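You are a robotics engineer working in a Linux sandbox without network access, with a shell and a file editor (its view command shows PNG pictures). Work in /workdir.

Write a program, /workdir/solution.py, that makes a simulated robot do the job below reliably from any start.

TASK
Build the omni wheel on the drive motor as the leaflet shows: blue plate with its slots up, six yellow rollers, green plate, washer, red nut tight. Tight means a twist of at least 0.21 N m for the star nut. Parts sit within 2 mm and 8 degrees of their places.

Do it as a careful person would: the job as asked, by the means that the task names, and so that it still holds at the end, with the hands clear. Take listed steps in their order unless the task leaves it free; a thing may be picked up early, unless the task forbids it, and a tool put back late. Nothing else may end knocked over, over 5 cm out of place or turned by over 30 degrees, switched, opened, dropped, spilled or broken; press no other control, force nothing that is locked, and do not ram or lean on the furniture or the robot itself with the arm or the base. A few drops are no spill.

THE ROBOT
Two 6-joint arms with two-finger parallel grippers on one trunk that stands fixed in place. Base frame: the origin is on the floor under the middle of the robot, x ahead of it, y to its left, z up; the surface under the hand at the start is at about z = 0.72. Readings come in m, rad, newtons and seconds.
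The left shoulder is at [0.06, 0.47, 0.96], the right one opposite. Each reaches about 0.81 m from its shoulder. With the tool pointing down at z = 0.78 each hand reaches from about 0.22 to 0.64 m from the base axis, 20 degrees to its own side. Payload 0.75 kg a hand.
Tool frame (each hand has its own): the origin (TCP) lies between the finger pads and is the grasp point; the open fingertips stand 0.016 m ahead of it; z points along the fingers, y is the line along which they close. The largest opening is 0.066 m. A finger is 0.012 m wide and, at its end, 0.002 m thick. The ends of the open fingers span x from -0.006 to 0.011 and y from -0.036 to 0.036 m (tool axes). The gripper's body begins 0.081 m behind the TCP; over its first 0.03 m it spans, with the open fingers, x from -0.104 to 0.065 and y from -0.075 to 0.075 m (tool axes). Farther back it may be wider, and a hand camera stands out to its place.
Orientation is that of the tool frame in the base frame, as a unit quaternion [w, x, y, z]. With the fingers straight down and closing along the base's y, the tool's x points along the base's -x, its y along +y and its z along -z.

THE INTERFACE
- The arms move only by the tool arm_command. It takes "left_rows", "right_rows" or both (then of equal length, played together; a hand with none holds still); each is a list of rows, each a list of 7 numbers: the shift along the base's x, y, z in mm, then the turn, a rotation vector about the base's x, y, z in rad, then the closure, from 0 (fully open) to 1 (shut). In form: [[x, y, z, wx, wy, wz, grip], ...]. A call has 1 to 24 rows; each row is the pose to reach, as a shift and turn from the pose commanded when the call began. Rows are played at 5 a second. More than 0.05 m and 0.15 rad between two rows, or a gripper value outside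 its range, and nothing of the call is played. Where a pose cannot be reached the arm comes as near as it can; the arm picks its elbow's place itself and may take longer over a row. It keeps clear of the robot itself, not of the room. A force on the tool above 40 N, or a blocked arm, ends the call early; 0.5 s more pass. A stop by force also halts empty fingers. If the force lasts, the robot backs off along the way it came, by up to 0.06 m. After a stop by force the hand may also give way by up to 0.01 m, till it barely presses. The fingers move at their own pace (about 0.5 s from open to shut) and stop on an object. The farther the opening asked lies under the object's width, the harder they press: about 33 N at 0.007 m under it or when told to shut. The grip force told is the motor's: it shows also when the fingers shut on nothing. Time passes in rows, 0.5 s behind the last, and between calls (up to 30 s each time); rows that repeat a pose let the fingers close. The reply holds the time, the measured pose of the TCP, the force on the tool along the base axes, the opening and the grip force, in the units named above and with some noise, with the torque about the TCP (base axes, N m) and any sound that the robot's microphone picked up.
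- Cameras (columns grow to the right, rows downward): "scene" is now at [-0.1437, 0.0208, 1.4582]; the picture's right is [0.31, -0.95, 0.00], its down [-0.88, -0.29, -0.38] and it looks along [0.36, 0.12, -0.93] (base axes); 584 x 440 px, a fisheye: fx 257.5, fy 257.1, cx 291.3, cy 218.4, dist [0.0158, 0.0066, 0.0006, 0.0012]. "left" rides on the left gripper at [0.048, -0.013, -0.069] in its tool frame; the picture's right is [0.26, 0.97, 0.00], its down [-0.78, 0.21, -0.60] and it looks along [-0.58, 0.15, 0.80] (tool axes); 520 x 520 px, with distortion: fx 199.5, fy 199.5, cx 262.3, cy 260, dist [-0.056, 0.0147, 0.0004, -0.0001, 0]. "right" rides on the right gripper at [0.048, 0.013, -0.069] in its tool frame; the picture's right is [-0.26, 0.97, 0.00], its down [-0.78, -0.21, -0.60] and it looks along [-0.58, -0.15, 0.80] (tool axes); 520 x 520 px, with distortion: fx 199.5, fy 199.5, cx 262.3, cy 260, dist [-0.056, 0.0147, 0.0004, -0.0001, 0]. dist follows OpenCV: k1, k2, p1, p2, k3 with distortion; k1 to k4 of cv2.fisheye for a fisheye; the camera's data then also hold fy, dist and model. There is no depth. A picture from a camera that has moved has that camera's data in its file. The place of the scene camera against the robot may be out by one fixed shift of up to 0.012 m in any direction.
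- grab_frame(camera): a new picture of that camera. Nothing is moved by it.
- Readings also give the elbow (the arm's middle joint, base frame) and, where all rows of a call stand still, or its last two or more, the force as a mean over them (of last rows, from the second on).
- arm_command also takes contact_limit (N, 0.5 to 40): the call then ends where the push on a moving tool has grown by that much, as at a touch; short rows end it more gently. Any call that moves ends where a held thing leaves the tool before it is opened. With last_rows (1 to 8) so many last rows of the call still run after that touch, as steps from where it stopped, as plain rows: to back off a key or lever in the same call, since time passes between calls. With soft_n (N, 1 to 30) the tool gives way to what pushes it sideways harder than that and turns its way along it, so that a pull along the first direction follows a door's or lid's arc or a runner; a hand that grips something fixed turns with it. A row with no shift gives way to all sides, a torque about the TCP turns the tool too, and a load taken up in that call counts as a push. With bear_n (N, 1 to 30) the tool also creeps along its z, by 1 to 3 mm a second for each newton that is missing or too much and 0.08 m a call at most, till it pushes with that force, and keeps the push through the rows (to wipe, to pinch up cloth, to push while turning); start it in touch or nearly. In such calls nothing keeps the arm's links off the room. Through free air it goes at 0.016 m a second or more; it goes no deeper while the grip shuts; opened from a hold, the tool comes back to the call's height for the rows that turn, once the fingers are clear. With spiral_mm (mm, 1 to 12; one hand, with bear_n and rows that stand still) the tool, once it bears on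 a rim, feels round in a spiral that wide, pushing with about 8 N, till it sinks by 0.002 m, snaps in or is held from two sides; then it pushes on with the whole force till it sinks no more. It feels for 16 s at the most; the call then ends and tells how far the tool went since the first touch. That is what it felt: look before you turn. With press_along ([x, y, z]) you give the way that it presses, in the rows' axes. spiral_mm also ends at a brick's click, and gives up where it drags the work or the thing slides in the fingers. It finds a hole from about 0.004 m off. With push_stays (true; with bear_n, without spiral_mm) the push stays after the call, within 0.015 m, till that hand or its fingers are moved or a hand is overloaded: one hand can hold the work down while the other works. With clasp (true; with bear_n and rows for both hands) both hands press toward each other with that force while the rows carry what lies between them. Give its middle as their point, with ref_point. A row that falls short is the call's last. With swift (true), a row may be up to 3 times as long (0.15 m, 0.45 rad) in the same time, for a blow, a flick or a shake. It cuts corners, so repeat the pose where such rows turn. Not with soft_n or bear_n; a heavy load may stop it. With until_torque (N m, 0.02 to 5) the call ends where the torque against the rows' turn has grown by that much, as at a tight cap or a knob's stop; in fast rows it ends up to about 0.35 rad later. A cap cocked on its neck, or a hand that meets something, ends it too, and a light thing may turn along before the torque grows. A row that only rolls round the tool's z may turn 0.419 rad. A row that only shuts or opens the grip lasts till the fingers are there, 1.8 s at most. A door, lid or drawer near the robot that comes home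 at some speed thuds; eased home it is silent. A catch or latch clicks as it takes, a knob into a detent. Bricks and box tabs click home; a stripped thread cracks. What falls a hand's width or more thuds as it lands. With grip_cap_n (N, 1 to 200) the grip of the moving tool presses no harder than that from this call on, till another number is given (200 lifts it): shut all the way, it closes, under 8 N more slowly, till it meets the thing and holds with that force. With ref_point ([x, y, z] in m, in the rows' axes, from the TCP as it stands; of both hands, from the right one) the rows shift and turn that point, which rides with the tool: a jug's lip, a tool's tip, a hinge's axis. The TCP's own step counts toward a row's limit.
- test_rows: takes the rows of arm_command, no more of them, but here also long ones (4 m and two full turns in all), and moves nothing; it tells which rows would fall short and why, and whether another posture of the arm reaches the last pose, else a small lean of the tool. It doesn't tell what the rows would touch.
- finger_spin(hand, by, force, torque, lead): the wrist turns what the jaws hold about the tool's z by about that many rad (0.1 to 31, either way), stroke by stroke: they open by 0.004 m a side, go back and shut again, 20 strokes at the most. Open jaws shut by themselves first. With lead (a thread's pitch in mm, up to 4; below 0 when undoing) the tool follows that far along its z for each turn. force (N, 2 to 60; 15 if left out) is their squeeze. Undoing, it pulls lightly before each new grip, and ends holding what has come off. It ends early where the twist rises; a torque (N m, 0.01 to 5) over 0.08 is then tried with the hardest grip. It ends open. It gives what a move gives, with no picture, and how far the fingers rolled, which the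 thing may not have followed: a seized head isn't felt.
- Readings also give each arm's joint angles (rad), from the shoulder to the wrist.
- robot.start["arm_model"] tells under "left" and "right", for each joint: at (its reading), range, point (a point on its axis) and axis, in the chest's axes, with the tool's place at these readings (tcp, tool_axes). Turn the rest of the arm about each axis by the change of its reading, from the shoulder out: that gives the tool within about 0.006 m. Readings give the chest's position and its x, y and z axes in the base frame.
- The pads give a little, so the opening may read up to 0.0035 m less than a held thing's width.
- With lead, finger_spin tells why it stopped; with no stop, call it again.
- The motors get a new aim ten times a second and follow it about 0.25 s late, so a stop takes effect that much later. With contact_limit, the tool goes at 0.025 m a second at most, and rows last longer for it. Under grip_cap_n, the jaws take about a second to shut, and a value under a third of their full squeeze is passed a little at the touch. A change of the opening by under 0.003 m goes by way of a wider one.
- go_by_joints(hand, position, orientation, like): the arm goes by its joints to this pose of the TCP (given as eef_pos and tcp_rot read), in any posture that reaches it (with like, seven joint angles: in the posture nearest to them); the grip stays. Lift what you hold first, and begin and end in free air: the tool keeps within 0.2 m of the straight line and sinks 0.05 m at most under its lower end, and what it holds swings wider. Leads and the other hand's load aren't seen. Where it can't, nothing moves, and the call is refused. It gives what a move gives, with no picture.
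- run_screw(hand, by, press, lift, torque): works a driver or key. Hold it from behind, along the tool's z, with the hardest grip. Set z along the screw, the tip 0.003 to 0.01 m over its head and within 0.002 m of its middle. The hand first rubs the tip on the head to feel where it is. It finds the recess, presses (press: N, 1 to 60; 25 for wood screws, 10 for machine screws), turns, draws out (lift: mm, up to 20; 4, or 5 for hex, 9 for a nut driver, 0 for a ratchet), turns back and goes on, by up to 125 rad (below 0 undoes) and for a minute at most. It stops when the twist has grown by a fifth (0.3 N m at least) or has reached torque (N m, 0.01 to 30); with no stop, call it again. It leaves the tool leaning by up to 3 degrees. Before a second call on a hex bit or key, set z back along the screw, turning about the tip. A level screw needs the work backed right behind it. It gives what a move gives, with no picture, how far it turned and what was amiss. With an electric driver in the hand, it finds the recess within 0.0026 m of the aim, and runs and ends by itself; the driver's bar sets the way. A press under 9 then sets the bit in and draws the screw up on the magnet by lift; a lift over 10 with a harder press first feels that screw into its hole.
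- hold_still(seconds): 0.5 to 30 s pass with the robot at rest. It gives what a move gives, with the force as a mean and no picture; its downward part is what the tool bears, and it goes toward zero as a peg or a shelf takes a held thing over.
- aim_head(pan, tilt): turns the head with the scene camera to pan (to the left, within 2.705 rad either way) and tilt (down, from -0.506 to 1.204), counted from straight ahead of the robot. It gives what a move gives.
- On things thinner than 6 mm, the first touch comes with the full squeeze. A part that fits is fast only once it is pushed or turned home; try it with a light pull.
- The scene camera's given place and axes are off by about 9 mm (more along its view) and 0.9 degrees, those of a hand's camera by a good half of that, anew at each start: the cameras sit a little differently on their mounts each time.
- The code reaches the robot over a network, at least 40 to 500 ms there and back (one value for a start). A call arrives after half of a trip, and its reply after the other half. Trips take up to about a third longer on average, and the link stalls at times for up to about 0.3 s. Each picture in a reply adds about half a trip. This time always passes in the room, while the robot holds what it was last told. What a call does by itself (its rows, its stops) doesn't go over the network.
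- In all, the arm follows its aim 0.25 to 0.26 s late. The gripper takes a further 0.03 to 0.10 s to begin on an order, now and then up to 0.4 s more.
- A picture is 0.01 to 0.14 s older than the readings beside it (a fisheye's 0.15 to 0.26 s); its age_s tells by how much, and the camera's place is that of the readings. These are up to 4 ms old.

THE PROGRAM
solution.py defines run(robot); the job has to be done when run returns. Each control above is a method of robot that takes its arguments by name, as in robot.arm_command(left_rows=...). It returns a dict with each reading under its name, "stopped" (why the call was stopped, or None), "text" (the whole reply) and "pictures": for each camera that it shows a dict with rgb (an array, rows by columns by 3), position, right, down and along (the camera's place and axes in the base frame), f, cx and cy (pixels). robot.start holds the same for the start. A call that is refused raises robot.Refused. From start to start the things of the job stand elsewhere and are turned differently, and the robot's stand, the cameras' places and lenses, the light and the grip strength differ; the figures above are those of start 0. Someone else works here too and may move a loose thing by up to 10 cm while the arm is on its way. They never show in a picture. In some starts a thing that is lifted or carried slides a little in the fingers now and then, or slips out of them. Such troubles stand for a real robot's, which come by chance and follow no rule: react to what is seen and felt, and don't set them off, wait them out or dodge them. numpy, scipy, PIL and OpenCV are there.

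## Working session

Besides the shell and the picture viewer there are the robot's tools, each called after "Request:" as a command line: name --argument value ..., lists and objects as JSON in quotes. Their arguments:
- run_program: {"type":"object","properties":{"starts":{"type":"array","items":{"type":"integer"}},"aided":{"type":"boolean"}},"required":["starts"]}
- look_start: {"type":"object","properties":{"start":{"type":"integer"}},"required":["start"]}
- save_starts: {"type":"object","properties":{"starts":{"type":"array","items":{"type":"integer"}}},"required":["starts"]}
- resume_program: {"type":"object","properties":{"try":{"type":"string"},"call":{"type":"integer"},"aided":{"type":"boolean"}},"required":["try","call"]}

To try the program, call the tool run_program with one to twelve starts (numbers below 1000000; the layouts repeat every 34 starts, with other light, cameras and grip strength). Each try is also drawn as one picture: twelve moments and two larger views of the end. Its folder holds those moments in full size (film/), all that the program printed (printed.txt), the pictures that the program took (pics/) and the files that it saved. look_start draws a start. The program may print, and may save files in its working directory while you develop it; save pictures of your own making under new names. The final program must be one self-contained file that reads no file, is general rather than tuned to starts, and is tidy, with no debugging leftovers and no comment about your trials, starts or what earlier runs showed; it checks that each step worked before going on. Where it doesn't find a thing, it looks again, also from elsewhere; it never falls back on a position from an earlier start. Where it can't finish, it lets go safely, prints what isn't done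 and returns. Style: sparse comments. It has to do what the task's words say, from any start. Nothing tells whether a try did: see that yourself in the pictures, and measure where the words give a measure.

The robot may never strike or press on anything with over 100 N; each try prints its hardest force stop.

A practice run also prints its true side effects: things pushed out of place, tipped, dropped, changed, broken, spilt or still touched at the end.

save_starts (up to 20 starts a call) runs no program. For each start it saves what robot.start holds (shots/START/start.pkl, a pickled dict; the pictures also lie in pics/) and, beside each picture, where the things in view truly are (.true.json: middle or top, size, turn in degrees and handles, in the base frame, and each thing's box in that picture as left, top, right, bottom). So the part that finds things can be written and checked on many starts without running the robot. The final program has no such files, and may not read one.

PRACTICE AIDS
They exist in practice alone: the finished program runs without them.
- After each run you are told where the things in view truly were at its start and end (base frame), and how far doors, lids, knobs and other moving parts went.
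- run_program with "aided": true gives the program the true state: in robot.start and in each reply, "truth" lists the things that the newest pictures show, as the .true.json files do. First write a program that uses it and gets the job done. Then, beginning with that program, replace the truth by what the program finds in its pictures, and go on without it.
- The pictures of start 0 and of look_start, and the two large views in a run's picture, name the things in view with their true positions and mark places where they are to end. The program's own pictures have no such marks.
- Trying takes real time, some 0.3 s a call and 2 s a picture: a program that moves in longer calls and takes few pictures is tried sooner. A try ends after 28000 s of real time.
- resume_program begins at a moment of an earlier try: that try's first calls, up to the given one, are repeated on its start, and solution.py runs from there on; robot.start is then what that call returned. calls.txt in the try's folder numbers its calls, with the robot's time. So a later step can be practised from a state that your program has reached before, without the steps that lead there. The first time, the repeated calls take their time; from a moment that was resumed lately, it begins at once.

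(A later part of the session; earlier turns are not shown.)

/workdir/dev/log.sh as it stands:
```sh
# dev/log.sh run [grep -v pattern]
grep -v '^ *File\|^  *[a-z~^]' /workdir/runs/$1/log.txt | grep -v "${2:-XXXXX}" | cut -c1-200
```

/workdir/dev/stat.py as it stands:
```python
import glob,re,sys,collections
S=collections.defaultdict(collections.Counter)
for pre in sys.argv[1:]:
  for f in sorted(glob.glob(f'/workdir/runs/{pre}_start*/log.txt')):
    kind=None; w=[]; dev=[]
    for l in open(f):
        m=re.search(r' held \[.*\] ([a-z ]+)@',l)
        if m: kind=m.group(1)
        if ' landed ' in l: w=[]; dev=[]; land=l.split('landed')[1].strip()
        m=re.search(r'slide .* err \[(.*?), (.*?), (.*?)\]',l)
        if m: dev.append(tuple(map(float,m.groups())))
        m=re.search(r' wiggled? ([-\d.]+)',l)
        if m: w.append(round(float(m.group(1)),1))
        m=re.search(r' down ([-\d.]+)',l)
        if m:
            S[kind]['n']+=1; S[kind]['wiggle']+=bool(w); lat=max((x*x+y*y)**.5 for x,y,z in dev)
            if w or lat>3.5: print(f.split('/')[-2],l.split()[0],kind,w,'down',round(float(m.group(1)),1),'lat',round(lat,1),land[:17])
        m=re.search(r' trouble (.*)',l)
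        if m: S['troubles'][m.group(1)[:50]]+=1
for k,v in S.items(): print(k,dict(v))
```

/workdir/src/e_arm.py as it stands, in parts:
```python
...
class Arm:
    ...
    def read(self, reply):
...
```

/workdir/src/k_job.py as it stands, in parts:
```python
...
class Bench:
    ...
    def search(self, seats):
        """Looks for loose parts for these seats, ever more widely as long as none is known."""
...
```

View /workdir/runs/027_start73/film.png

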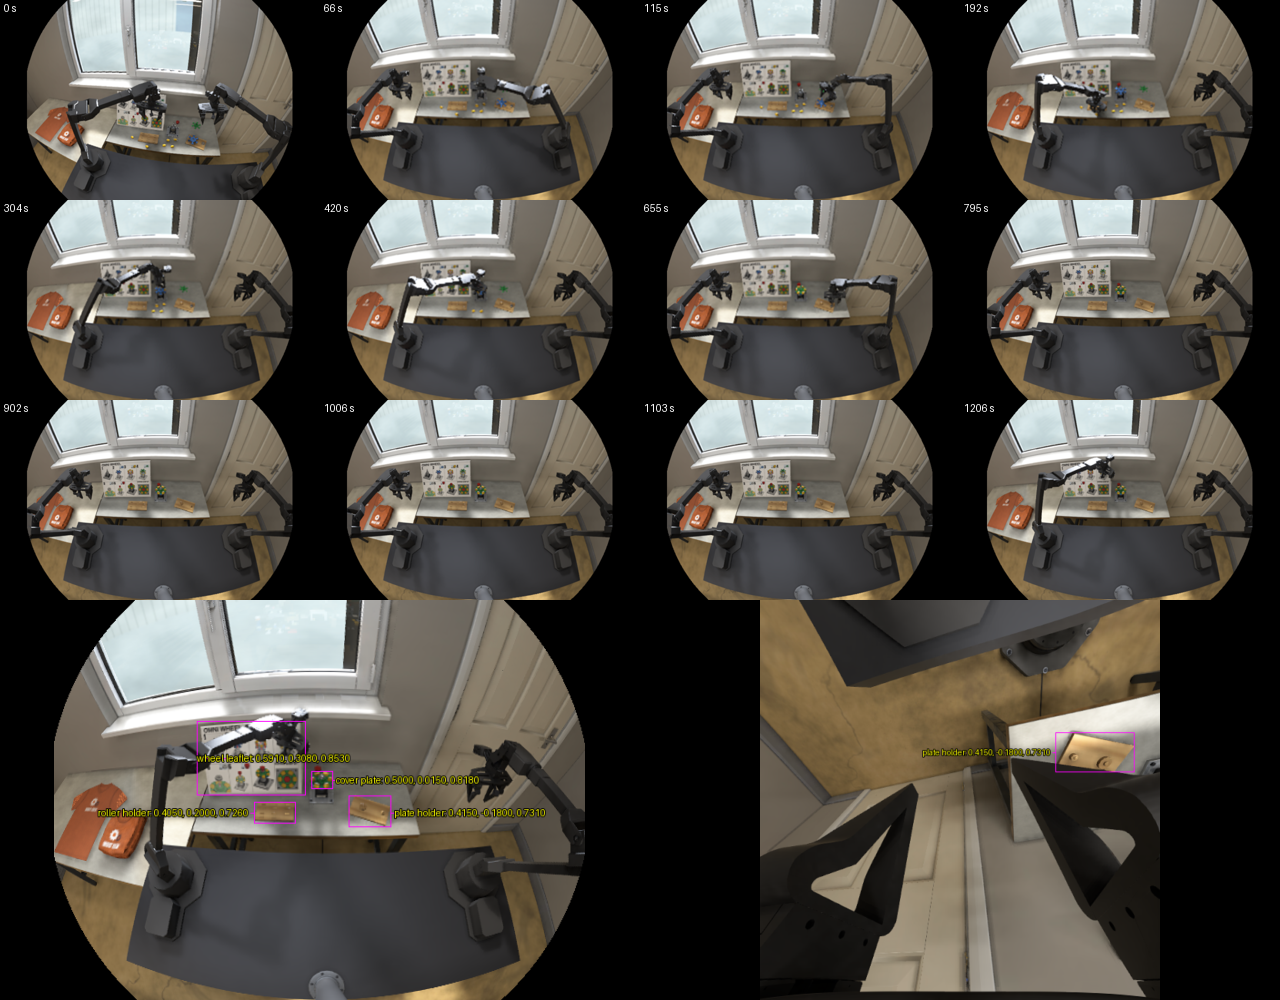

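```bash
cd /workdir; sh dev/log.sh 027_start98 "fit#\|checkpoint\|gate" | awk '$1>=395 && $1<=416' | head -60; python3 dev/why.py 027_start73 362 0.625 0.037; cat src/h_gauge.py
```

```text
 395   878   follow l err [0.1, -0.4, 1.7, -0.2, -0.5, 0.0] half [2.4, 10.9, 7.8, 1.9, 3.0, 3.9] bend 2.03
 396   882   follow r err [4.4, -2.1, -3.5, -0.0, 0.2, 0.2] half [2.9, 12.0, 9.9, 1.9, 1.8, 5.5] bend 1.42
 397   882 spotted washer@[398.7, -107.9, 740.8] yaw -0.4 tilt 0.0 | err [2.7, 5.1, -0.2] yaw -0.0 tilt 0
 397   882 choose [[6.0]]
 397   882 plan left washer@[398.7, -107.9, 740.8] yaw -0.4 tilt 0.0 | err [2.7, 5.1, -0.2] yaw -0.0 tilt 0 6 0
 399   890   follow r err [-4.4, -1.4, -0.0, -0.5, -0.2, -0.6] half [5.3, 8.8, 8.9, 3.2, 2.2, 5.7] bend 2.05
 400   896   follow l err [-1.1, -1.6, -2.9, -0.0, -0.0, -0.3] half [2.5, 9.8, 8.1, 1.7, 2.8, 3.8] bend 0.83
 401   896 seen washer@[399.1, -107.1, 741.6] yaw -0.7 tilt 0.6 | err [3.1, 5.9, 0.6] yaw -0.0 tilt 0
 402   899   follow l err [-1.4, 1.0, -8.8, 0.5, 0.5, 0.0] half [1.9, 8.4, 7.5, 1.4, 3.0, 3.4] bend 0.84
 403   899 seen washer@[398.7, -106.9, 741.3] yaw -0.1 tilt 0.7 | err [2.7, 6.1, 0.3] yaw 0.0 tilt 0
 404   902   follow l err [1.1, 2.8, -1.1, 0.0, -0.1, 0.1] half [2.2, 12.3, 7.4, 1.5, 2.6, 3.2] bend 0.87
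 405   902 seen washer@[399.1, -106.2, 741.2] yaw -0.1 tilt 0.4 | err [3.1, 6.8, 0.2] yaw -0.0 tilt 0
 406   906   follow l err [-0.1, -0.4, 3.1, -0.1, 0.0, 0.1] half [2.8, 12.0, 6.6, 1.8, 3.0, 3.1] bend 0.85
 407   907   slide [0.4, 0.1, -9.1] extra [0.1, -0.3, 0.1] err [-0.8, -0.0, 0.1] | q-pred [-0.7, -1.8, 3.4, -0.0, -2.1, 0.6] pred [0, 19, -5, 0, -13, 0]
 408   907 seen washer@[399.0, -106.0, 740.8] yaw -0.1 tilt 0.4 | err [3.0, 7.0, -0.2] yaw -0.0 tilt 0
 409   910   slide [1.0, -0.1, -4.3] extra [2.4, 1.2, 0.0] err [-0.6, -0.3, 0.0] | q-pred [-2.0, 0.6, -2.6, 7.5, 4.3, -11.4] pred [2, 12, -8, -8, -3, 12]
 410   912   slide [0.7, 0.0, -2.6] extra [0.1, -0.2, 0.2] err [0.4, -0.2, 0.8] | q-pred [0.3, -0.9, -0.4, -0.3, 0.1, 2.7] pred [1, 7, -5, -2, -2, 2]
 410   912 landed [-0.4, 0.2, -0.8, -0.1, -0.1, 0.1]
 411   913   slide [-0.4, 0.2, -2.8] extra [0.1, -0.2, 0.0] err [0.5, -0.4, 1.1] | q-pred [0.1, -1.2, -0.9, -0.2, 0.3, 0.9] pred [0, 5, 0, 0, -5, 0]
 412   915 closed 0.0 20.8
 413   917 trouble the grip on the washer failed
 415   921   follow l err [0.1, -0.2, -1.4, 0.3, 0.1, -0.1] half [3.1, 14.1, 7.3, 1.7, 3.0, 3.7] bend 0.83
 415   921 choose [[7.4]]
 415   921 plan left washer@[399.0, -106.0, 740.8] yaw -0.1 tilt 0.4 | err [3.0, 7.0, -0.2] yaw -0.0 tilt 0 5 0
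 416   921 trouble the washer is no longer where it was
# ---------------------------------------------------------------- where things truly are

class Thing:
    """A part at pose T: in the base frame, or in the tool's frame of the arm that holds it."""

    def __init__(self, kind, T):
        self.kind, self.T, self.holder = kind, T, None

    def place(self):
        return self.holder.tool() @ self.T if self.holder else self.T


def tilt_motor(view, fit, others, prior):
    """Tries a fit of the motor at other tilts, for its base may match while its shaft doesn't."""
    def worth(fit):
        d = gap(prior[0], fit.T)
        shaft = fit_shape(view, SHAFT, fit.T, None, others, (fit.T, 1e14 * np.eye(6)), (2,))
        return fit.share + 0.25 * shaft.share - 0.003 * d @ prior[1] @ d

    tilts = np.vstack([ring(tilt * DEG, n) for tilt, n in ((1.3, 6), (2.6, 10), (4, 12), (5.5, 14))])
    for _ in range(3):
        starts = [slide_outline(view, MOTOR.shape, fit.T @ pose(R=rot([*tilt, 0])), None, others, 4) for tilt in tilts]
        starts = sorted(starts, key=lambda start: -start[0])[:8]
        best = max((fit_shape(view, MOTOR.shape, T, None, others, prior, (4, 3, 2, 2)) for _, T in starts), key=worth)
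        if worth(best) < worth(fit) + 0.01:
            break
        fit = best
    return fit


class Gauge:
    """A Kalman filter over the poses of things and the errors of the arms.

    An arm's errors are its joints' offsets, its camera's mount and its stand."""

    ERRORS = np.array([12, 8, 8, 45, 30, 45] + [5, 5, 5, 7, 7, 7] + [4, 4, 2, 5, 5, 1]) * 1e-3
    WANDER = np.array([1, 1.5, 1.5, 2, 2, 2]) * 1e-3

    def __init__(self, arms):
        self.arms, self.things = list(arms), []
        self.P = np.diag(np.tile(self.ERRORS, len(self.arms)) ** 2)
        self.lens = {arm.name: arm.mount for arm in self.arms}
        self.seen_at = {arm.name: arm.q for arm in self.arms}

    def slot(self, thing):
        first = 18 * len(self.arms) + 6 * self.things.index(thing)
        return slice(first, first + 6)

    def forget(self, thing):
        if thing in self.things:
            keep = np.delete(np.arange(len(self.P)), self.slot(thing))
            self.P = self.P[np.ix_(keep, keep)]
            self.things.remove(thing)

    def expect(self, thing, spread, along=np.zeros(3)):
        """Starts a thing afresh, with these standard deviations in mm and mrad, and one more along a line."""
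        self.forget(thing)
        self.things.append(thing)
        self.P = np.pad(self.P, (0, 6))
        self.P[-6:-3, -6:-3] = np.outer(along, along)
        self.loosen(thing, spread)

    def loosen(self, thing, spread):
        self.P[self.slot(thing), self.slot(thing)] += np.diag((np.array(spread) * 1e-3) ** 2)

    def distrust(self, arm):
        first = 18 * self.arms.index(arm)
        self.P[first:first + 18, first:first + 18] += np.diag((0.4 * self.ERRORS) ** 2)

    def tie(self, thing, other, spread):
        """Starts a thing afresh that sits on another."""
        self.expect(thing, spread)
        J = np.eye(len(self.P))
        J[self.slot(thing), self.slot(other)] = lever(other.T[:3, 3], thing.T[:3, 3])
        self.P = J @ self.P @ J.T

    def camera(self, arm):
        return arm.tool() @ self.lens[arm.name]

    def take(self, arm, picture):
        view = View(picture)
        first = 18 * self.arms.index(arm)
        travel = np.abs(arm.q - self.seen_at[arm.name]).max()
        self.P[first:first + 6, first:first + 6] += np.diag(self.WANDER ** 2 * min(travel, 1.0) + 1e-4 ** 2)
        self.seen_at[arm.name] = arm.q
        view.arm, view.T = arm, self.camera(arm)
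        view.fingers = fingers(arm.opening)
        return view

    def predict(self, arm, thing):
        """A thing's pose in the camera's frame, and its Jacobian; no thing means the fingers."""
        tool, axes, points = arm.true.frames(arm.q)
        camera = tool @ self.lens[arm.name]
        place = thing.place() if thing else tool
        at, first = place[:3, 3], 18 * self.arms.index(arm)
        from_tool = np.kron(np.eye(2), tool[:3, :3])
        J = np.zeros((6, len(self.P)))
        J[:, first + 6:first + 12] = -lever(camera[:3, 3], at) @ from_tool
        if thing and thing.holder:
            J[:, self.slot(thing)] = from_tool
        elif thing:
            J[:, self.slot(thing)] = np.eye(6)
            J[:, first:first + 6] = -np.c_[np.cross(axes, at - points), axes].T
            J[:, first + 12:first + 18] = -lever(points[0], at)
        return inv(camera) @ place, np.kron(np.eye(2), camera[:3, :3].T) @ J

    def update(self, J, info, pull):
        gain = self.P @ J.T @ np.linalg.inv(np.eye(len(J)) + info @ J @ self.P @ J.T)
        step = gain @ pull
        self.P -= gain @ info @ J @ self.P
        self.P = (self.P + self.P.T) / 2
        for arm, d in zip(self.arms, step[:18 * len(self.arms)].reshape(-1, 18)):
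            arm.true.offset = arm.true.offset + d[:6]
            self.lens[arm.name] = nudged(self.lens[arm.name], d[6:12])
            arm.true.shoulder = arm.true.shoulder + d[12:15]
            arm.true.stand = rot(d[15:]) @ arm.true.stand
        for thing in self.things:
            thing.T = nudged(thing.T, step[self.slot(thing)])

    def level(self, thing):
        """Takes a thing that is nearly level to be level, and to lie on the table or pedestal if it seems about to."""
        rows = np.eye(len(self.P))[self.slot(thing)]
        axes = thing.T[:3, :1 if thing.kind is ROLLER else 2].T
        if np.abs(axes[:, 2]).max() < 0.17:
            self.update(np.cross(axes, UP) @ rows[3:], np.eye(len(axes)) / 0.015 ** 2, -axes[:, 2] / 0.015 ** 2)
        height = thing.T[2, 3] - thing.kind.rest - TABLE
        perched = thing.kind is WASHER and -4.5 * MM < height - PEDESTAL < 20 * MM
        if perched or height < -3.5 * MM:
            miss = (PEDESTAL - 0.5 * MM if perched else -1.5 * MM) - height
            self.update(rows[2:3], np.eye(1) / (1.5 * MM) ** 2, np.array([miss]) / (1.5 * MM) ** 2)

    def in_the_way(self, view, thing):
        """Shapes that may hide a thing, with their poses in the camera's frame."""
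        back = inv(self.camera(view.arm))
        near = [t for t in self.things if t is not thing and (
            t.holder is view.arm or np.linalg.norm(t.place()[:2, 3] - thing.place()[:2, 3]) < 0.12)]
        return [(view.fingers, inv(self.lens[view.arm.name]))] + [(t.kind.shape, back @ t.place()) for t in near]

    def in_sight(self, view, thing, margin=40):
        """The share of a thing's outline that nothing known hides."""
        T, shape = self.predict(view.arm, thing)[0], thing.kind.shape
        if T[2, 3] < 0.02 or np.linalg.norm(T[:3, 3]) > 0.34 - margin * MM or not view.inside(view.project(T[:3, 3]), margin):
            return 0.0
        return len(outline(view, shape, T, self.in_the_way(view, thing))[0]) / max(len(outline(view, shape, T)[0]), 1)

    def shows(self, view, thing):
        """Whether the picture has a thing's colour where it should be; None if that place is hidden."""
        X = apply(self.predict(view.arm, thing)[0], 0.6 * thing.kind.shape.points[::5])
        uv, far = view.project(X), np.linalg.norm(X, axis=1)
        seen = view.inside(uv) & (X[:, 2] > 0.02)
        for shape, T in self.in_the_way(view, thing):
            seen &= shape.reach_from_camera(T, unit(X)) > far - 0.4 * thing.kind.radius
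        if seen.mean() < 0.3:
            return None
        return bool((view.sample(view.colour(thing.kind.colour), uv[seen]) > 0.3).mean() > 0.45)

    def match(self, view, thing, turns=np.zeros((1, 3)), askew=False):
        """Fits a thing, or the fingers, around where it is expected, without taking the result in.

        turns are the rotations by which the thing may differ from that; askew is for the motor as seen
        by an arm whose errors aren't known yet."""
        T, J = self.predict(view.arm, thing)
        far = np.linalg.norm(T[:3, 3])
        shape, colour = (thing.kind.shape, thing.kind.colour) if thing else (view.fingers, None)
        others = self.in_the_way(view, thing) if thing else ()
        # What no picture tells better: the edges' bias, above all along the line of sight.
        bias = max(0.004, 0.35 * far / view.f[0] / shape.size)
        floor = np.diag([(0.0006 * far) ** 2] * 3 + [(0.7 * bias) ** 2] * 3)
        floor[:3, :3] += bias ** 2 * np.outer(T[:3, 3], T[:3, 3])
        spread = J @ self.P @ J.T + floor
        across = np.eye(3) - np.outer(T[:3, 3], T[:3, 3]) / far ** 2
        blur = np.sqrt(np.linalg.eigvalsh(across @ spread[:3, :3] @ across)[-1]) * view.f[0] / far
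        starts, spans = [(T, T)], (3, 2, 2)

        def possible(T):
            # The green hub has nearly the washer's outline, and seen from its edge any line has.
            return shape is not WASHER.shape or is_washer(view, T, 0.15)

        if thing is None and blur > 1:
            starts, spans = [(start, T) for start in shift_dark_shape(view, shape, T)], (4, 3, 3, 2, 2)
        elif blur > 1 or len(turns) > 1:
            turned = [nudged(T, np.r_[0, 0, 0, turn @ view.T[:3, :3]]) for turn in turns]
            skews = np.zeros((1, 3))
            if askew and blur > 3:
                skews = 1.2 * (np.indices((4, 4, 4)).reshape(3, -1).T - 1.5) @ np.linalg.cholesky(spread[3:, 3:]).T
            tries = [(*slide_outline(view, shape, nudged(t, np.r_[0, 0, 0, skew]), colour, others, min(3 * blur + 1, 45)), t)
                     for t in turned for skew in skews]
            starts = [t[1:] for t in sorted(tries, key=lambda t: -t[0] * possible(t[1]))[:3 + len(tries) // 14]]
            spans = (5, 4, 3, 2, 2)
        firm = np.linalg.inv(spread)
        fit, centre = max(((fit_shape(view, shape, start, colour, others, (centre, firm), spans), centre)
                           for start, centre in starts), key=lambda f: f[0].share * min(f[0].count, 10) * possible(f[0].T))
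        if askew:
            fit = tilt_motor(view, fit, others, (centre, firm))
        if shape is MOTOR.shape:
            # Its long edges shine, so that each is off as a whole.
            fit.info = fit.info / 4
        d = gap(centre, fit.T)
        soften = np.linalg.inv(np.eye(6) + fit.info @ floor)
        fit.J, fit.turn, fit.odd = J, np.linalg.solve(T, centre), d @ firm @ d
        fit.info, fit.pull = soften @ fit.info, soften @ (fit.info + firm) @ d
        L("fit", view, thing, fit, d, blur)
        if fit.count < 7 or fit.odd > 40 or not possible(fit.T):
            fit.share = 0.0
        return fit

    def accept(self, view, thing, fit):
        if thing:
            thing.T = thing.T @ fit.turn
        self.update(fit.J, fit.info, fit.pull)
        view.T = self.camera(view.arm)

    def measure(self, view, thing, share=0.55, **options):
        """Looks for a thing where it is expected; says whether it was found there."""
        fit = self.match(view, thing, **options)
        if fit.share >= share:
            self.accept(view, thing, fit)
        return fit.share >= share

    def find_fingers(self, views, share):
        """Takes in where a camera sees its own fingers, from the picture that shows them best."""
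        fit, view = max(((self.match(view, None), view) for view in views), key=lambda f: f[0].share)
        if fit.share >= share:
            self.accept(view, None, fit)
        return fit.share >= share

    def track(self, view, thing):
        """The same for a thing that may have shifted."""
        self.loosen(thing, [0.3, 0.3, 0.3, 10, 10, 10])
        fit, steady = self.match(view, thing), self.P.copy()
        if fit.share < 0.8:
            self.loosen(thing, [4, 4, 4, 120, 120, 120])
            pivots = np.outer(np.arange(-3, 4) * 0.2, view.arm.tool()[:3, 1])
            if thing.holder and not view.arm.grip.final:
                pivots = np.vstack([pivots, np.outer([-0.5, -0.25, 0.25, 0.5], UP)])
            moved = self.match(view, thing, pivots if thing.holder else thing.kind.turns)
            if moved.share > max(fit.share + 0.17, 0.62):
                self.accept(view, thing, moved)
                return True
            self.P = steady
        if fit.share > 0.45:
            self.accept(view, thing, fit)
        return fit.share > 0.45

Traceback (most recent call last):
  File "/workdir/dev/why.py", line 27, in <module>
    t=min(job.loose,key=lambda t:np.linalg.norm(t.T[:2,3]-p)); print(t.kind.name,t.T[:3,3],heading(t.T[:3,0])/DEG,'motor',job.motor.T[:3,3],[s.kind.name[0] for s in job.seats if s.part]); why(job,t)
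ValueError: min() iterable argument is empty
```

```bash
cd /workdir; sed -n 95,342p src/e_arm.py
```

```text
class Interrupted(Trouble):
    """A move ended early."""


class Arm:
    """Moves one arm to a fraction of a millimetre by leading each joint through its friction.

    A joint sticks while its aim is within some play around it; the middle and the
    half width of that play are learnt from the moves."""

    WIDE = 0.066
    PLAY = np.array([4, 10.5, 8, 3, 1.5, 3]) * 1e-3

    def __init__(self, robot, name):
        self.robot, self.name = robot, name
        self.chain = Chain(robot.start["arm_model"][name], np.array(robot.start["chest position"]))
        self.play = np.r_[np.zeros(6), self.PLAY]
        self.doubt = np.diag(np.r_[np.full(6, 0.003), 0.3 * self.PLAY] ** 2)
        self.closure = 0.0
        self.read(robot.start)
        self.sent = self.q.copy()
        self.mount = inv(self.chain.fk(self.q)) @ View(robot.start["pictures"][name]).T
        self.true = copy.deepcopy(self.chain)
        self.held = self.grip = None
        self.adrift = False
        self.knocks = 0

    def read(self, reply):
        q = np.array(reply[self.name + "_joint angles"])[[0, 1, 3, 4, 5, 6]] * self.chain.signs
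        told = pose(reply[self.name + "_eef_pos"], Rotation.from_quat(np.roll(reply[self.name + "_tcp_rot"], -1)).as_matrix())
        trust = np.array([12, 12, 12, 1.5, 1.5, 1.5])
        J = trust[:, None] * self.chain.jacobian(q)
        self.q = q + np.linalg.solve(J.T @ J + np.eye(6), J.T @ (trust * gap(self.chain.fk(q), told)))
        self.opening = reply[self.name + "_opening"]
        self.squeeze = reply[self.name + "_grip_force"]
        self.reply = reply

    def tool(self):
        return self.true.fk(self.q)

    def middle(self, q):
        return self.play[:6] - self.chain.sag(q)

    def send(self, aims, **options):
        """Plays joint aims as rows."""
        poses = [self.chain.fk(self.sent)]
        for T in map(self.chain.fk, aims):
            d = gap(poses[-1], T)
            n = 1 + int(max(np.linalg.norm(d[:3]) / 0.048, np.linalg.norm(d[3:]) / 0.145))
            poses += [nudged(poses[-1], d * (i + 1) / n) for i in range(n)]
        for i in range(0, len(poses) - 1, 24):
            rows = np.array([gap(poses[i], T) for T in poses[i + 1:i + 25]])
            self.play_rows(rows, **options)
        self.sent = np.array(aims[-1])

    def play_rows(self, rows, **options):
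        rows = np.round(rows * [1e3, 1e3, 1e3, 1, 1, 1], 7)
        rows = np.c_[rows, np.full(len(rows), self.closure)]
        self.read(self.robot.arm_command(**{self.name + "_rows": rows.tolist()}, **options))
        if rows[:, 3:6].any():
            # The tool's commanded turn is met only to a few thousandths of a radian, anew each time.
            spread = 0.003 * np.linalg.pinv(self.chain.jacobian(self.q), 0.01)[:, 3:]
            self.doubt[:6, :6] += spread @ spread.T
        short = "out of reach" in self.reply["text"]
        if self.reply["stopped"] or short:
            self.sent, self.adrift = self.q + short * self.middle(self.q), True
            if "force" in (self.reply["stopped"] or ""):
                self.knocks += 1
                if self.knocks % 3 == 0:
                    raise Hopeless("a hand keeps running into something")
            raise Interrupted(self.reply["stopped"] or "out of reach")

    def pin(self, q):
        """Goes to nearby angles by the robot's own joint move, which pins down the commanded pose."""
        aim = q + self.middle(q)
        T = self.chain.fk(aim)
        x, y, z, w = Rotation.from_matrix(T[:3, :3]).as_quat().tolist()
        with suppress(self.robot.Refused):
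            self.read(self.robot.go_by_joints(hand=self.name, position=T[:3, 3].tolist(), orientation=[w, x, y, z],
                                              like=list(self.reply[self.name + "_joint angles"])))
            self.sent = aim
        self.adrift = False
        self.doubt[:6, :6] += np.eye(6) * 0.002 ** 2

    def confirm(self, q, within):
        """Makes sure that the arm has come to about these angles."""
        if np.linalg.norm(gap(self.chain.fk(q), self.chain.fk(self.q)) * [1, 1, 1, 0.2, 0.2, 0.2]) > within:
            self.adrift = True
            raise Interrupted("the arm is held up")

    def learn(self, before, way):
        """Takes in where the joints came to rest, having last been led this way."""
        travel = np.abs(self.q - before)
        drift = 0.0002 + 0.004 * min(travel.max(), 0.5)
        self.doubt += drift ** 2 * np.diag(np.r_[0.3, 1, 1, 0.3, 0.3, 0.3, np.full(6, 0.05)])
        for j in range(6):
            slack = self.sent[j] - self.q[j] - self.middle(self.q)[j]
            if abs(slack) > self.play[6 + j]:
                side = np.sign(slack)
            elif way[j] and ((self.q[j] - before[j]) * way[j] > 0.0015 or travel[j] > 0.03):
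                side = way[j]
            else:
                continue
            h = np.eye(12)[j] + side * np.eye(12)[6 + j]
            gain = self.doubt @ h / (h @ self.doubt @ h + 0.0009 ** 2)
            self.play += gain * (slack - side * self.play[6 + j])
            self.play = np.r_[np.clip(self.play[:6], -0.012, 0.012), np.clip(self.play[6:], 0.3 * self.PLAY, 2 * self.PLAY)]
            self.doubt -= np.outer(gain, h @ self.doubt)

    def lead(self, path):
        """The aims that take the joints through these angles, and the way that each is led last."""
        last, way, aims = self.q, np.zeros(6), []
        for q in path:
            way = np.where(np.abs(q - last) > 2e-4, np.sign(q - last), way)
            if not aims:
                aims.append(last + self.middle(last) + self.play[6:] * way)
            aims.append(q + self.middle(q) + self.play[6:] * way)
            last = q
        return aims, way

    def follow(self, path, free=True, settle=0, **options):
        """Takes the joints through these angles; free says that nothing is touched on the way."""
        if self.adrift:
            self.pin(self.q)
        before, (aims, way) = self.q, self.lead(path)
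        self.send(aims + aims[-1:] * settle, **options)
        L("follow", self, path[-1])
        if free:
            self.confirm(path[-1], 14 * MM)
            self.learn(before, way)

    def angles(self, T):
        q = self.true.ik(T)
        if self.chain.ease(q) < -0.1:
            raise Interrupted("out of reach")
        return q

    def glide(self, *poses, pace=0.008, turn=0.06, free=True, **options):
        """Goes along straight lines through these true poses of the tool."""
        path = []
        for A, B in zip((self.tool(),) + poses, poses):
            d = gap(A, B)
            n = 1 + int(max(np.linalg.norm(d[:3]) / pace, np.linalg.norm(d[3:]) / turn))
            path += [self.angles(nudged(A, d * (i + 1) / n)) for i in range(n)]
        self.follow(path, free, **options)

    def slide(self, goal, point, lax=0.06, free=True):
        """Takes a point of the tool to the goal without commanding a turn, which is the most exact way.

        The higher lax is, the greater a miss is put up with rather than turning a joint back."""
        if self.adrift:
            self.pin(self.q)
        step, start = goal - apply(self.tool(), point), self.chain.fk(self.sent)
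        aim = self.chain.ik(shifted(start, step))
        if aim is None:
            raise Interrupted("out of reach")
        q = self.q + aim - self.sent
        end = self.true.fk(q)
        J = lever(end[:3, 3], apply(end, point)) @ self.true.jacobian(q)
        miss = np.r_[apply(end, point) - goal, 0, 0, 0]
        per_shift = np.linalg.inv(self.chain.jacobian(aim))[:, :3]
        slack, load = aim - self.q - self.middle(q), self.sent - self.q - self.middle(self.q)
        low, high = np.minimum(-self.play[6:], load), np.maximum(self.play[6:], load)
        grid, extra = np.mgrid[-1:1:21j, -1:1:21j, -1:1:21j].reshape(3, -1).T * [2.5, 8, 5] @ rz(q[0]).T * MM, 0
        for scale in (1, 0.2, 0.04):
            extras = extra + scale * grid
            pull = slack + extras @ per_shift.T
            moved = pull - np.clip(pull, low, high)
            off = (miss + (self.q + moved - q) @ J.T) * [1, 1, 0.5, 0.02, 0.02, 0.02]
            best = np.argmin((off ** 2).sum(1) + ((lax * extras) ** 2).sum(1))
            extra = extras[best]
        aim, before = self.chain.ik(shifted(start, step + extra)), self.q
        if aim is None:
            raise Interrupted("out of reach")
        n = 1 + int(np.linalg.norm(step) / 0.004)
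        self.play_rows(np.outer(np.minimum(np.arange(1, n + 2) / n, 1), np.r_[step + extra, 0, 0, 0]))
        self.sent = aim
        L("slide", self, before, moved[best], step, extra, apply(self.tool(), point) - goal)
        if free:
            self.confirm(before + moved[best], 7.5 * MM)
            self.learn(before, np.sign(moved[best]))

    def slant(self, T):
        """The drift per height of a descent to T that leaves the most room for correcting it.

        Neither the shoulder nor the elbow should have to turn back on the way."""
        q = self.angles(T)
        rates = np.linalg.inv(self.true.jacobian(q))[1:3, :3]
        outward = flat(q[0])
        bounds = (rates @ UP) / (rates @ outward)
        drift = (max([-0.3, *bounds[bounds < 0]]) + min([0.3, *bounds[bounds >= 0]])) / 2
        return -outward * np.clip(drift, -0.12, 0.12)

    def land(self, aim, point, gate, look, within):
        """Comes down till a point of the tool is where it would be at the pose aim().

        From gate mm above it, look() may still change the aim."""
        def above(up):
            return shifted(aim(), MM * (up * UP + min(up, 10) * self.slant(aim())))

        def miss(up):
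            return gap(self.tool() @ pose(point), above(up) @ pose(point))

        for attempt in range(5):
            self.glide(above(gate + 14), above(gate + 6), pace=0.0045)
            self.slide(apply(above(gate), point), point, 0.15)
            look()
            L("gate", mmdeg(miss(gate)))
            if np.linalg.norm(miss(gate)[:2]) > 3 * MM or np.linalg.norm(miss(gate)[3:]) > 0.035:
                continue
            self.slide(apply(above(0.4 * gate), point), point, 0.12)
            for lax in (0.07, 0.04, 0.04):
                self.slide(apply(aim(), point), point, lax)
                if np.linalg.norm(miss(0)[:3] * [1, 1, 0.4]) < within * (1 + attempt / 3):
                    L("landed", mmdeg(miss(0)))
                    return
        raise Interrupted("the arm doesn't come to its aim")

    def wiggle(self):
        """Rubs the tool round in a widening circle and to and fro about the vertical, by the wrist alone."""
        a = np.arange(1, 23) * np.pi / 4
        radius = np.interp(a, [0, 12, 16, 18], [1.5, 4.5, 4.5, 1]) * MM
        moves = np.c_[radius * np.cos(a), radius * np.sin(a), 10 * radius * np.sin(0.7 * a)]
        turns = moves @ np.linalg.pinv(self.chain.jacobian(self.q)[[0, 1, 5], 3:], 0.02).T
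        self.send([self.sent + np.r_[0, 0, 0, turn] for turn in turns] + [self.sent])

    def rest(self):
        self.read(self.robot.hold_still(seconds=0.5))

    def relax(self):
        """Stops pushing on whatever the tool touches."""
        self.follow([self.q], False)

    def divide(self, a, b, step):
        """Joint angles from a to b, a row apart."""
        poses = [self.chain.fk(q) for q in np.linspace(a, b, 9)]
        rate = max(max(np.linalg.norm(d[:3]) / step, np.linalg.norm(d[3:]) / min(4 * step, 0.12))
                   for d in map(gap, poses, poses[1:]))
        return list(np.linspace(a, b, 2 + int(8 * rate))[1:])

    def jaws(self, width, **options):
        closure = float(np.clip(1 - width / self.WIDE, 0, 1))
        if closure != self.closure:
            self.closure = closure
            self.play_rows(np.zeros((2, 6)), **options)
```

```bash
cd /workdir; cat > tmp/ws.py <<'E'
import glob,re
for f in sorted(glob.glob('runs/02[0-7]*/log.txt')+glob.glob('runs/019*/log.txt')):
    L=open(f).read().split('\n'); 
    for i,l in enumerate(L):
        if ' plan ' in l and 'washer' in l:
            p=l.split(); arm=p[3]; g=p[-2]
            seen=sl=cl=he=''
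            for m in L[i+1:]:
                if ' plan ' in m or 'trouble' in m: he=he or m[10:]; break
                if ' seen ' in m: seen=re.sub(r'yaw \S+ tilt \S+','',m[22:])
                if ' slide ' in m and not cl: sl=re.search(r'err \[.*?\]',m).group(0)
                if ' closed ' in m: cl=m[18:]
                if ' held ' in m: he=re.search(r'\[.*?\]',m).group(0); break
            print(f[5:-8],arm[0],g,seen,'|',sl,'|',cl,'|',he)
E
python3 tmp/ws.py; python3 dev/stat.py 027
```

```text
019_start0 r 4 @[400.3, -224.5, 740.4]  | err [-4.7, -1.5, -0.6]  | err [0.5, -0.5, 0.5] | 0.0238 32.9 | [-4.2, -0.5, -0.0, -2.2, 1.4, 0.8]
019_start18 r 4 @[373.6, -190.8, 741.3]  | err [4.6, 1.2, 0.3]  | err [0.3, -0.5, -0.8] | 0.0242 33.0 | [-1.1, 0.3, -0.2, 0.8, 0.3, -0.0]
019_start22 r 5 @[383.1, -192.8, 740.6]  | err [-2.9, -3.8, -0.4]  | err [0.8, 0.3, -0.6] | 0.025 32.9 | [-0.9, 0.4, -0.7, 1.2, 0.1, -0.7]
019_start29 r 2 @[394.2, -292.5, 739.9]  | err [-5.8, -1.5, -1.1]  | err [-1.0, -0.4, -0.2] | 0.0247 32.9 | [0.5, 0.6, -0.6, 2.4, 1.0, 0.0]
019_start31 r 0 @[378.9, -229.0, 742.0]  | err [-2.1, -2.0, 1.0]  | err [0.4, -0.0, 1.4] | 0.0241 20.7 | [2.5, -0.4, 1.8, -0.7, -4.4, -0.5]
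019_start4 r 2 @[308.2, -335.9, 739.6]  | err [-1.8, -1.9, -1.4]  | err [-0.5, -0.2, 0.7] | 0.0243 22.3 | [0.6, 0.3, 0.5, 1.0, 1.0, -0.6]
019_start6 r 5 @[416.9, -153.3, 741.2]  | err [-7.1, -3.3, 0.2]  | err [-0.3, 0.3, -0.1] | 0.0236 32.9 | [-0.6, -0.1, -0.4, -0.8, -0.6, -0.2]
020_start10 r 0 @[418.6, -268.8, 739.2]  | err [-4.4, -1.8, -1.8]  | err [0.7, -0.4, 0.3] | 0.0247 32.7 | [0.7, -0.4, 0.0, -1.2, -0.2, 0.5]
020_start22 r 5 @[382.9, -185.9, 740.1]  | err [-3.1, 2.1, -0.9]  | err [-0.3, 0.3, 2.2] | 0.0235 32.7 | [-1.3, -0.1, 1.2, -0.5, 1.7, -0.2]
020_start25 r 3 @[411.3, -244.6, 739.3]  | err [-2.7, -1.6, -1.7]  | err [-0.1, 0.6, 0.3] | 0.0239 32.6 | [-1.5, -0.1, 0.7, -0.1, 0.9, -0.2]
020_start29 r 2 @[389.0, -299.0, 740.1]  | err [-11.0, -9.0, -0.9]  | err [-0.4, 0.8, 0.1] | 0.0249 33.1 | [-1.2, -0.1, 0.2, 0.2, 0.9, -0.3]
020_start3 l 0 @[373.0, -2.8, 742.4]  | err [-0.0, 7.2, 1.4]  | err [0.1, -0.5, 0.2] | 0.0237 33.0 | [-0.0, -0.2, 0.0, -0.1, -1.2, 0.1]
020_start5 r 4 @[387.3, -225.0, 743.0]  | err [-8.7, 6.0, 2.0]  | err [-0.8, -0.8, -0.8] | 0.0248 29.7 | [0.1, 0.3, -0.9, 0.6, -0.6, -0.2]
020_start7 r 0 @[339.5, -250.4, 740.1]  | err [-3.5, -1.4, -0.9]  | err [2.5, 1.3, 0.6] | 0.0235 22.5 | [4.5, -0.2, 1.0, -0.4, -1.0, -0.4]
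021_start11 r 0 @[367.1, -242.8, 741.3]  | err [-2.9, 1.2, 0.3]  | err [0.3, 0.1, -0.5] | 0.0246 33.3 | [-0.5, 0.2, -0.7, 0.3, 0.6, 0.2]
021_start14 r 0 @[379.3, -252.2, 739.7]  | err [-0.7, 2.8, -1.3]  | err [0.4, -0.6, -0.4] | 0.0247 32.2 | [-0.1, -0.0, -1.3, 0.0, -1.7, 1.0]
021_start17 r 0 @[382.4, -357.8, 739.4]  | err [0.4, 2.2, -1.6]  | err [-0.3, -0.0, -0.7] | 0.0245 32.7 | [1.0, -0.2, -1.2, 0.6, -1.8, -0.5]
021_start2 r 5 @[345.0, -170.4, 739.2]  | err [-11.0, 6.6, -1.8]  | err [-0.0, 0.1, -0.2] | 0.0236 33.0 | [-2.6, 0.5, -0.4, 0.8, 2.8, -0.3]
021_start24 r 6 @[418.5, -128.6, 739.7]  | err [-7.5, 1.4, -1.3]  | err [-0.2, 1.2, 0.3] | 0.0249 26.0 | [-0.5, 0.1, 0.1, -0.6, -0.3, 0.5]
021_start27 r 3 @[375.8, -237.2, 742.1]  | err [-0.2, 3.8, 1.1]  | err [1.2, 0.9, 0.8] | 0.0243 30.2 | [1.0, -0.1, 0.1, 0.2, -2.0, 0.6]
021_start32 r 2 @[485.5, -304.2, 740.7]  | err [1.5, 4.8, -0.3]  | err [0.4, 0.1, 0.0] | 0.0252 33.0 | [-0.4, 0.6, -0.1, 2.4, 1.1, -0.1]
021_start8 r 0 @[398.8, -336.0, 739.9]  | err [-5.2, -5.0, -1.1]  | err [-1.4, -1.2, 0.1] | 0.0244 25.0 | [-2.1, -0.4, -1.0, -1.0, 1.1, -0.7]
022_start12 r 0 @[369.7, -278.0, 740.5]  | err [-6.3, -1.0, -0.5]  | err [-1.1, -1.2, -0.5] | 0.0236 33.0 | [0.1, 0.6, -1.0, 0.5, -1.7, 0.0]
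022_start13 r 2 @[419.0, -336.1, 740.4]  | err [0.0, 2.9, -0.6]  | err [0.0, 0.3, -0.1] | 0.025 32.1 | [0.0, -0.3, -0.1, -1.0, 1.3, -0.0]
022_start16 r 0 @[385.4, -366.4, 740.9]  | err [-8.6, 0.6, -0.1]  | err [0.1, -0.2, -0.3] | 0.0238 32.9 | [0.5, -0.2, -0.4, 0.4, -0.6, -0.5]
022_start19 r 4 @[490.4, -298.7, 740.6]  | err [-0.6, -3.7, -0.4]  | err [1.5, 0.3, 1.2] | 0.0239 29.2 | [-0.5, 0.4, 1.3, 2.0, -0.2, -0.2]
022_start20 r 4 @[417.4, -244.6, 740.6]  | err [-10.6, 5.4, -0.4]  | err [0.9, 0.5, 0.3] | 0.0251 21.4 | [-0.1, 0.3, -0.4, 1.0, -0.1, -0.6]
022_start21 r 3 @[490.1, -296.2, 738.9]  | err [2.1, 4.8, -2.1]  | err [-0.3, -0.0, -0.3] | 0.024 32.1 | [-0.3, 0.1, -0.7, 0.7, 0.0, -0.7]
022_start26 l 5 @[393.4, -91.6, 743.2]  | err [-5.6, 7.4, 2.2]  | err [-0.4, 1.2, -1.7] | 0.024 20.7 | [-3.3, 0.1, -0.4, 1.1, 1.9, -0.8]
022_start30 l 0 @[427.7, -28.6, 754.2]  | err [31.7, 83.4, 13.2]  | err [-0.1, -0.5, 0.5] | 0.0002 26.0 |  trouble the grip on the washer failed
022_start30 l 4  |  |  |  trouble the washer is no longer where it was
022_start30 l 6 @[398.4, -108.2, 743.4]  | err [2.4, 3.8, 2.4]  | err [0.5, -0.3, 0.0] | 0.0238 33.6 | [-0.3, 0.1, -0.1, 1.3, 1.7, -0.6]
022_start33 r 2 @[411.1, -395.5, 743.5]  | err [-0.9, 0.5, 2.5]  | err [-0.9, -0.4, 1.3] | 0.0239 23.9 | [-0.9, 0.1, 2.3, -0.2, 3.7, -0.1]
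022_start9 l 5 @[430.0, -67.9, 745.5]  | err [-8.0, 5.1, 4.5]  | err [0.0, -0.4, 0.3] | 0.0001 25.9 |  trouble the grip on the washer failed
022_start9 l 6  |  |  |  trouble the washer is no longer where it was
022_start9 l 6 @[460.5, -74.2, 733.7]  | err [-7.5, 4.8, 2.7]  | err [0.8, -3.0, 4.9] |  |  trouble the arm is held up
023_start34 r 0 @[393.2, -229.2, 740.9]  | err [-12.8, -7.2, -0.1]  | err [-0.6, -0.5, 0.5] | 0.0247 33.1 | [-0.5, -0.2, 0.2, -0.5, 0.7, -0.1]
023_start38 r 0 @[310.6, -330.7, 740.5]  | err [0.6, 2.3, -0.5]  | err [0.9, 0.3, -0.2] | 0.025 33.1 | [1.7, -0.4, -1.1, -0.5, -1.0, -0.8]
023_start40 r 5 @[418.3, -146.6, 740.6]  | err [-4.7, 3.4, -0.4]  | err [-0.3, -0.0, 0.1] | 0.0244 33.1 | [-1.2, 0.6, 0.1, 0.7, 0.6, -0.6]
023_start43 l 5 @[432.8, -66.9, 741.1]  | err [-6.2, 7.1, 0.1]  | err [0.2, -0.6, 0.9] | 0.0239 20.9 | [-0.9, -0.0, -0.1, 1.1, 0.0, -0.7]
023_start49 r 0 @[398.6, -368.9, 740.1]  | err [-10.4, 1.1, -0.9]  | err [0.6, 0.5, -0.3] | 0.024 33.2 | [2.4, -0.4, -1.7, -0.8, -3.5, 0.7]
023_start52 r 4 @[369.7, -192.7, 741.0]  | err [0.7, -0.7, 0.0]  | err [0.2, 0.6, 0.3] | 0.024 27.6 | [0.5, 0.1, -0.7, 0.2, 0.2, -0.5]
023_start55 r 3 @[487.8, -295.3, 740.3]  | err [0.8, 5.7, -0.7]  | err [-0.2, 0.4, 0.1] | 0.024 33.2 | [0.2, -0.2, -0.2, 0.3, 0.9, -0.3]
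023_start57 r 5 @[368.4, -194.6, 740.4]  | err [-8.6, -0.6, -0.6]  | err [0.8, 0.3, -0.3] | 0.0247 32.9 | [-0.8, 0.4, -0.2, 1.1, 0.0, -0.8]
023_start62 r 0 @[340.5, -287.1, 740.9]  | err [-5.5, 2.9, -0.1]  | err [0.4, -0.4, 0.8] | 0.0244 33.0 | [0.9, 0.0, -0.0, 0.2, -2.8, -0.3]
023_start64 l 6 @[398.0, -106.2, 740.7]  | err [3.0, 3.8, -0.3]  | err [-0.0, -1.0, 0.6] | 0.0234 33.6 | [-0.0, -0.2, -0.4, 0.5, 0.9, -0.3]
023_start64 l 2 @[443.9, 169.5, 835.9]  | err [-19.1, -10.5, 11.9]  | err [0.7, -0.7, 0.6] | 0.0062 33.3 |  trouble the grip on the washer failed
023_start64 l 1  |  |  |  trouble the washer is no longer where it was
023_start64 l 7 @[451.2, 163.1, 816.1]  | err [-11.8, -16.9, -7.9]  | err [-1.1, -1.0, -1.0] |  |  trouble the washer is no longer where it was
023_start64 l 0 @[457.0, 170.7, 841.9]  | err [-6.0, -9.3, 17.9]  | err [-0.9, 1.0, -0.7] | 0.0073 32.8 |  trouble the grip on the washer failed
023_start64 l 3 @[443.2, 163.4, 836.1]  | err [-19.8, -16.6, 12.1]  | err [-0.0, -0.2, -1.6] | 0.0001 24.3 |  trouble the grip on the washer failed
023_start64 l 3 @[444.1, 164.5, 833.2]  | err [-18.9, -15.5, 9.2]  | err [0.2, 0.5, -0.5] | 0.0058 33.2 |  trouble the grip on the washer failed
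023_start64 l 4 @[443.8, 165.7, 831.5]  | err [-19.2, -14.3, 7.5]  | err [0.3, 0.5, 0.1] | 0.0055 33.3 |  trouble the grip on the washer failed
023_start64 l 5 @[439.7, 164.2, 832.6]  | err [-23.3, -15.8, 8.6]  | err [-0.9, -0.0, 0.4] | 0.0 23.1 |  trouble the grip on the washer failed
023_start64 l 6 @[441.7, 166.9, 829.5]  | err [-21.3, -13.1, 5.5]  | err [0.3, 0.4, -0.6] | 0.0 26.2 |  trouble the grip on the washer failed
023_start64 l 8 @[442.2, 168.2, 827.4]  | err [-20.8, -11.8, 3.4]  | err [0.2, -0.8, 0.9] | 0.0001 25.5 |  trouble the grip on the washer failed
023_start64 l 2 @[442.4, 175.7, 836.2]  | err [-20.6, -4.3, 12.2]  | err [0.0, 0.4, 0.3] | 0.0002 25.8 |  trouble the grip on the washer failed
023_start64 l 1 @[442.0, 172.6, 839.2]  | err [-21.0, -7.4, 15.2]  | err [-1.2, -0.4, -1.5] | 0.0 26.6 |  trouble the grip on the washer failed
023_start65 r 0 @[377.3, -231.1, 740.2]  | err [-3.7, -4.1, -0.8]  | err [-2.0, 0.8, -0.3] | 0.0248 33.2 | [-1.4, -0.1, -2.0, 0.5, -1.1, -0.0]
024_start64 l 2  |  |  |  trouble the washer is no longer where it was
025_start64 l 2  |  |  |  trouble the washer is no longer where it was
026_start64 l 2  |  |  |  trouble the washer is no longer where it was
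026_start64 l 8 @[464.7, 179.8, 826.5]  | err [0.7, 0.8, 3.5]  | err [1.4, -1.3, 2.1] | 0.0002 25.7 |  trouble the grip on the washer failed
026_start64 l 7 @[465.8, 181.7, 827.5]  | err [-5.2, -0.3, 8.5]  | err [0.3, -0.7, 0.3] |  |  trouble the washer is no longer where it was
026_start64 l 0 @[475.3, 186.5, 820.6]  | err [4.3, 4.5, 1.6]  | err [-0.4, 0.5, 0.1] | 0.0238 32.5 | [4.4, 0.0, 0.1, -0.3, -0.8, 0.0]
026_start64 l 2 @[366.2, 46.5, 725.1]  | err [3.2, 4.5, 3.1]  | err [-0.9, 1.2, 0.1] | 0.0238 32.8 | [-1.3, -0.4, 0.5, -0.1, -0.2, -0.2]
027_start69 r 5 @[485.5, -196.1, 740.6]  | err [-2.5, 5.9, -0.4]  | err [0.6, 0.2, 0.3] | 0.0239 32.6 | [-0.3, -0.6, -1.0, -2.2, -0.3, 1.1]
027_start71 l 3 @[370.6, -4.5, 740.9]  | err [-2.4, 5.5, -0.1]  | err [-0.5, -0.2, -1.1] | 0.024 32.9 | [0.5, -0.2, -1.7, 0.7, -0.5, 0.3]
027_start73 r 4 @[387.7, -226.6, 740.5]  | err [-7.3, 4.4, -0.5]  | err [0.5, -0.0, -0.3] | 0.0245 28.1 | [-0.8, 0.0, -0.3, 0.5, 0.6, 0.2]
027_start75 r 0 @[334.8, -250.6, 740.6]  | err [-8.2, -1.6, -0.4]  | err [-1.3, -0.5, 0.0] | 0.0246 28.9 | [-0.7, -0.5, -0.4, -0.7, -0.2, -0.3]
027_start78 r 0 @[420.8, -265.7, 740.0]  | err [-3.2, 1.3, -1.0]  | err [0.6, -0.3, -1.1] | 0.0251 22.8 | [0.7, -0.5, -0.9, -1.1, -0.1, 0.3]
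027_start84 r 0 @[386.3, -366.5, 740.6]  | err [-7.7, 0.5, -0.4]  | err [0.3, -0.1, -0.1] | 0.0236 33.2 | [1.1, 0.0, -0.1, -0.0, -1.4, 0.0]
027_start87 r 4 @[487.0, -297.7, 740.4]  | err [-4.0, -3.7, -0.6]  | err [-1.0, 0.2, -0.0] | 0.0244 31.9 | [0.1, 0.2, -0.5, -0.4, 0.5, -0.8]
027_start90 r 5 @[382.0, -186.4, 740.6]  | err [-4.0, 3.6, -0.4]  | err [0.7, -0.1, 0.0] | 0.0248 27.9 | [-1.1, 0.3, 0.1, 1.3, 0.2, -0.8]
027_start93 r 0 @[412.7, -242.4, 740.6]  | err [-1.3, 0.6, -0.4]  | err [-1.0, -0.2, -1.0] | 0.0244 33.4 | [0.0, 0.2, -0.4, 0.9, -0.4, 0.8]
027_start94 l 5 @[395.3, -90.9, 740.5]  | err [-2.7, 6.1, -0.5]  | err [1.0, 1.1, 0.1] | 0.0237 30.8 | [0.3, 0.0, -0.1, -0.7, 0.4, -0.5]
027_start97 r 2 @[391.9, -295.0, 740.2]  | err [-9.1, -6.0, -0.8]  | err [0.1, 0.1, -0.6] | 0.0249 32.9 | [-1.1, 0.3, -0.2, 1.2, 2.4, -1.0]
027_start98 l 6 @[399.0, -106.0, 740.8]  | err [3.0, 7.0, -0.2]  | err [0.5, -0.4, 1.1] | 0.0 20.8 |  trouble the grip on the washer failed
027_start98 l 5  |  |  |  trouble the washer is no longer where it was
027_start98 l 6 @[389.7, -121.2, 730.8]  | err [3.7, 5.8, -0.2]  | err [2.7, -4.1, 5.9] |  |  trouble the arm is held up
027_start98 l 7  |  |  |  trouble the washer is no longer where it was
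027_start98 l 8 @[392.4, -128.5, 730.5]  | err [1.4, 5.5, -0.5]  | err [0.0, -0.8, 1.3] | 0.0 20.7 |  trouble the grip on the washer failed
027_start98 r 8  |  |  |  trouble the washer is no longer where it was
027_start98 r 8 @[411.7, -165.3, 724.4]  | err [1.7, 3.7, 2.4]  | err [-0.0, 0.9, 0.0] | 0.0235 27.8 | [1.1, 0.5, -0.7, 0.3, -0.8, 0.0]
027_start98 l 2 @[300.4, -8.8, 724.5]  | err [0.4, 3.2, 2.5]  | err [0.5, -1.5, 1.1] | 0.0 21.2 |  trouble the grip on the washer failed
027_start98 l 0 @[304.2, -8.1, 720.7]  | err [2.2, 2.9, -1.3]  |  |  |  trouble the washer can't be gripped that way
027_start98 l 3 @[304.3, -5.3, 723.7]  | err [2.3, 5.7, 1.7]  | err [0.5, -0.5, 1.5] | 0.0 21.0 |  trouble the grip on the washer failed
027_start98 l 1 @[301.8, -8.9, 719.3]  | err [3.8, 5.1, -2.7]  |  |  |  trouble the washer can't be gripped that way
027_start69 130 roller [4.4, 1.4] down 1.4 lat 3.1 [-0.1, -0.1, 0.6,
027_start69 351 green plate [4.7, -0.3] down -0.3 lat 1.0 [-0.4, 0.5, -0.0,
027_start69 381 washer [] down 11.7 lat 7.8 [-0.2, 0.1, -0.2,
027_start69 394 washer [9.8, -0.1] down -0.1 lat 1.7 [0.4, 0.4, 0.0, 0
027_start71 238 roller [] down 1.4 lat 4.9 [-1.4, 1.9, -0.6,
027_start71 342 green plate [12.7, 7.8] down 1.1 lat 1.4 [0.2, 0.2, -0.2, 
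027_start84 336 green plate [12.7, 5.2] down 0.6 lat 0.8 [-0.5, -0.3, 0.6,
027_start87 358 green plate [13.1, 9.0] down 0.6 lat 1.9 [-0.4, 0.5, 0.1, 
027_start90 279 roller [5.8, -1.8] down -1.8 lat 2.1 [0.2, -0.1, 1.4, 
027_start90 347 green plate [13.1, 9.7] down 0.6 lat 1.3 [-0.1, -0.1, -0.9
027_start93 156 roller [5.1, 0.8] down 0.8 lat 1.1 [-0.7, 0.1, 0.4, 
027_start93 341 green plate [11.2, 4.9, 4.6, 0.4] down 0.4 lat 1.6 [-0.1, 0.1, 0.1, 
027_start94 94 blue plate [23.0, 16.6] down 0.3 lat 1.1 [0.2, 0.2, 0.7, -
027_start97 317 green plate [13.5, 7.0] down 0.6 lat 1.4 [-0.5, 0.3, 0.5, 
027_start97 384 nut [3.7, -0.2] down -0.3 lat 1.5 [-0.4, -0.6, -1.1
027_start98 90 blue plate [21.8, 17.3] down -0.4 lat 0.7 [0.2, 0.2, 0.1, -
troubles {'the arm is held up': 4, 'out of reach': 1, 'the roller has to be gripped anew': 2, "the washer doesn't go down": 1, "the nut can't be made out": 1, 'the nut is no longer where it was': 1, 'the grip on the roller failed': 6, 'the nut is out of reach': 13, "the roller can't be made out in the hand": 1, 'the roller is no longer where it was': 2, "the arm doesn't come to its aim": 1, 'the grip on the washer failed': 4, 'the washer is no longer where it was': 3, 'the washer is out of reach': 3, 'the washer has to be gripped anew': 1, "the washer can't be gripped that way": 2}
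roller {'n': 83, 'wiggle': 3}
blue plate {'n': 12, 'wiggle': 2}
green plate {'n': 12, 'wiggle': 7}
washer {'n': 13, 'wiggle': 1}
nut {'n': 10, 'wiggle': 1}
```

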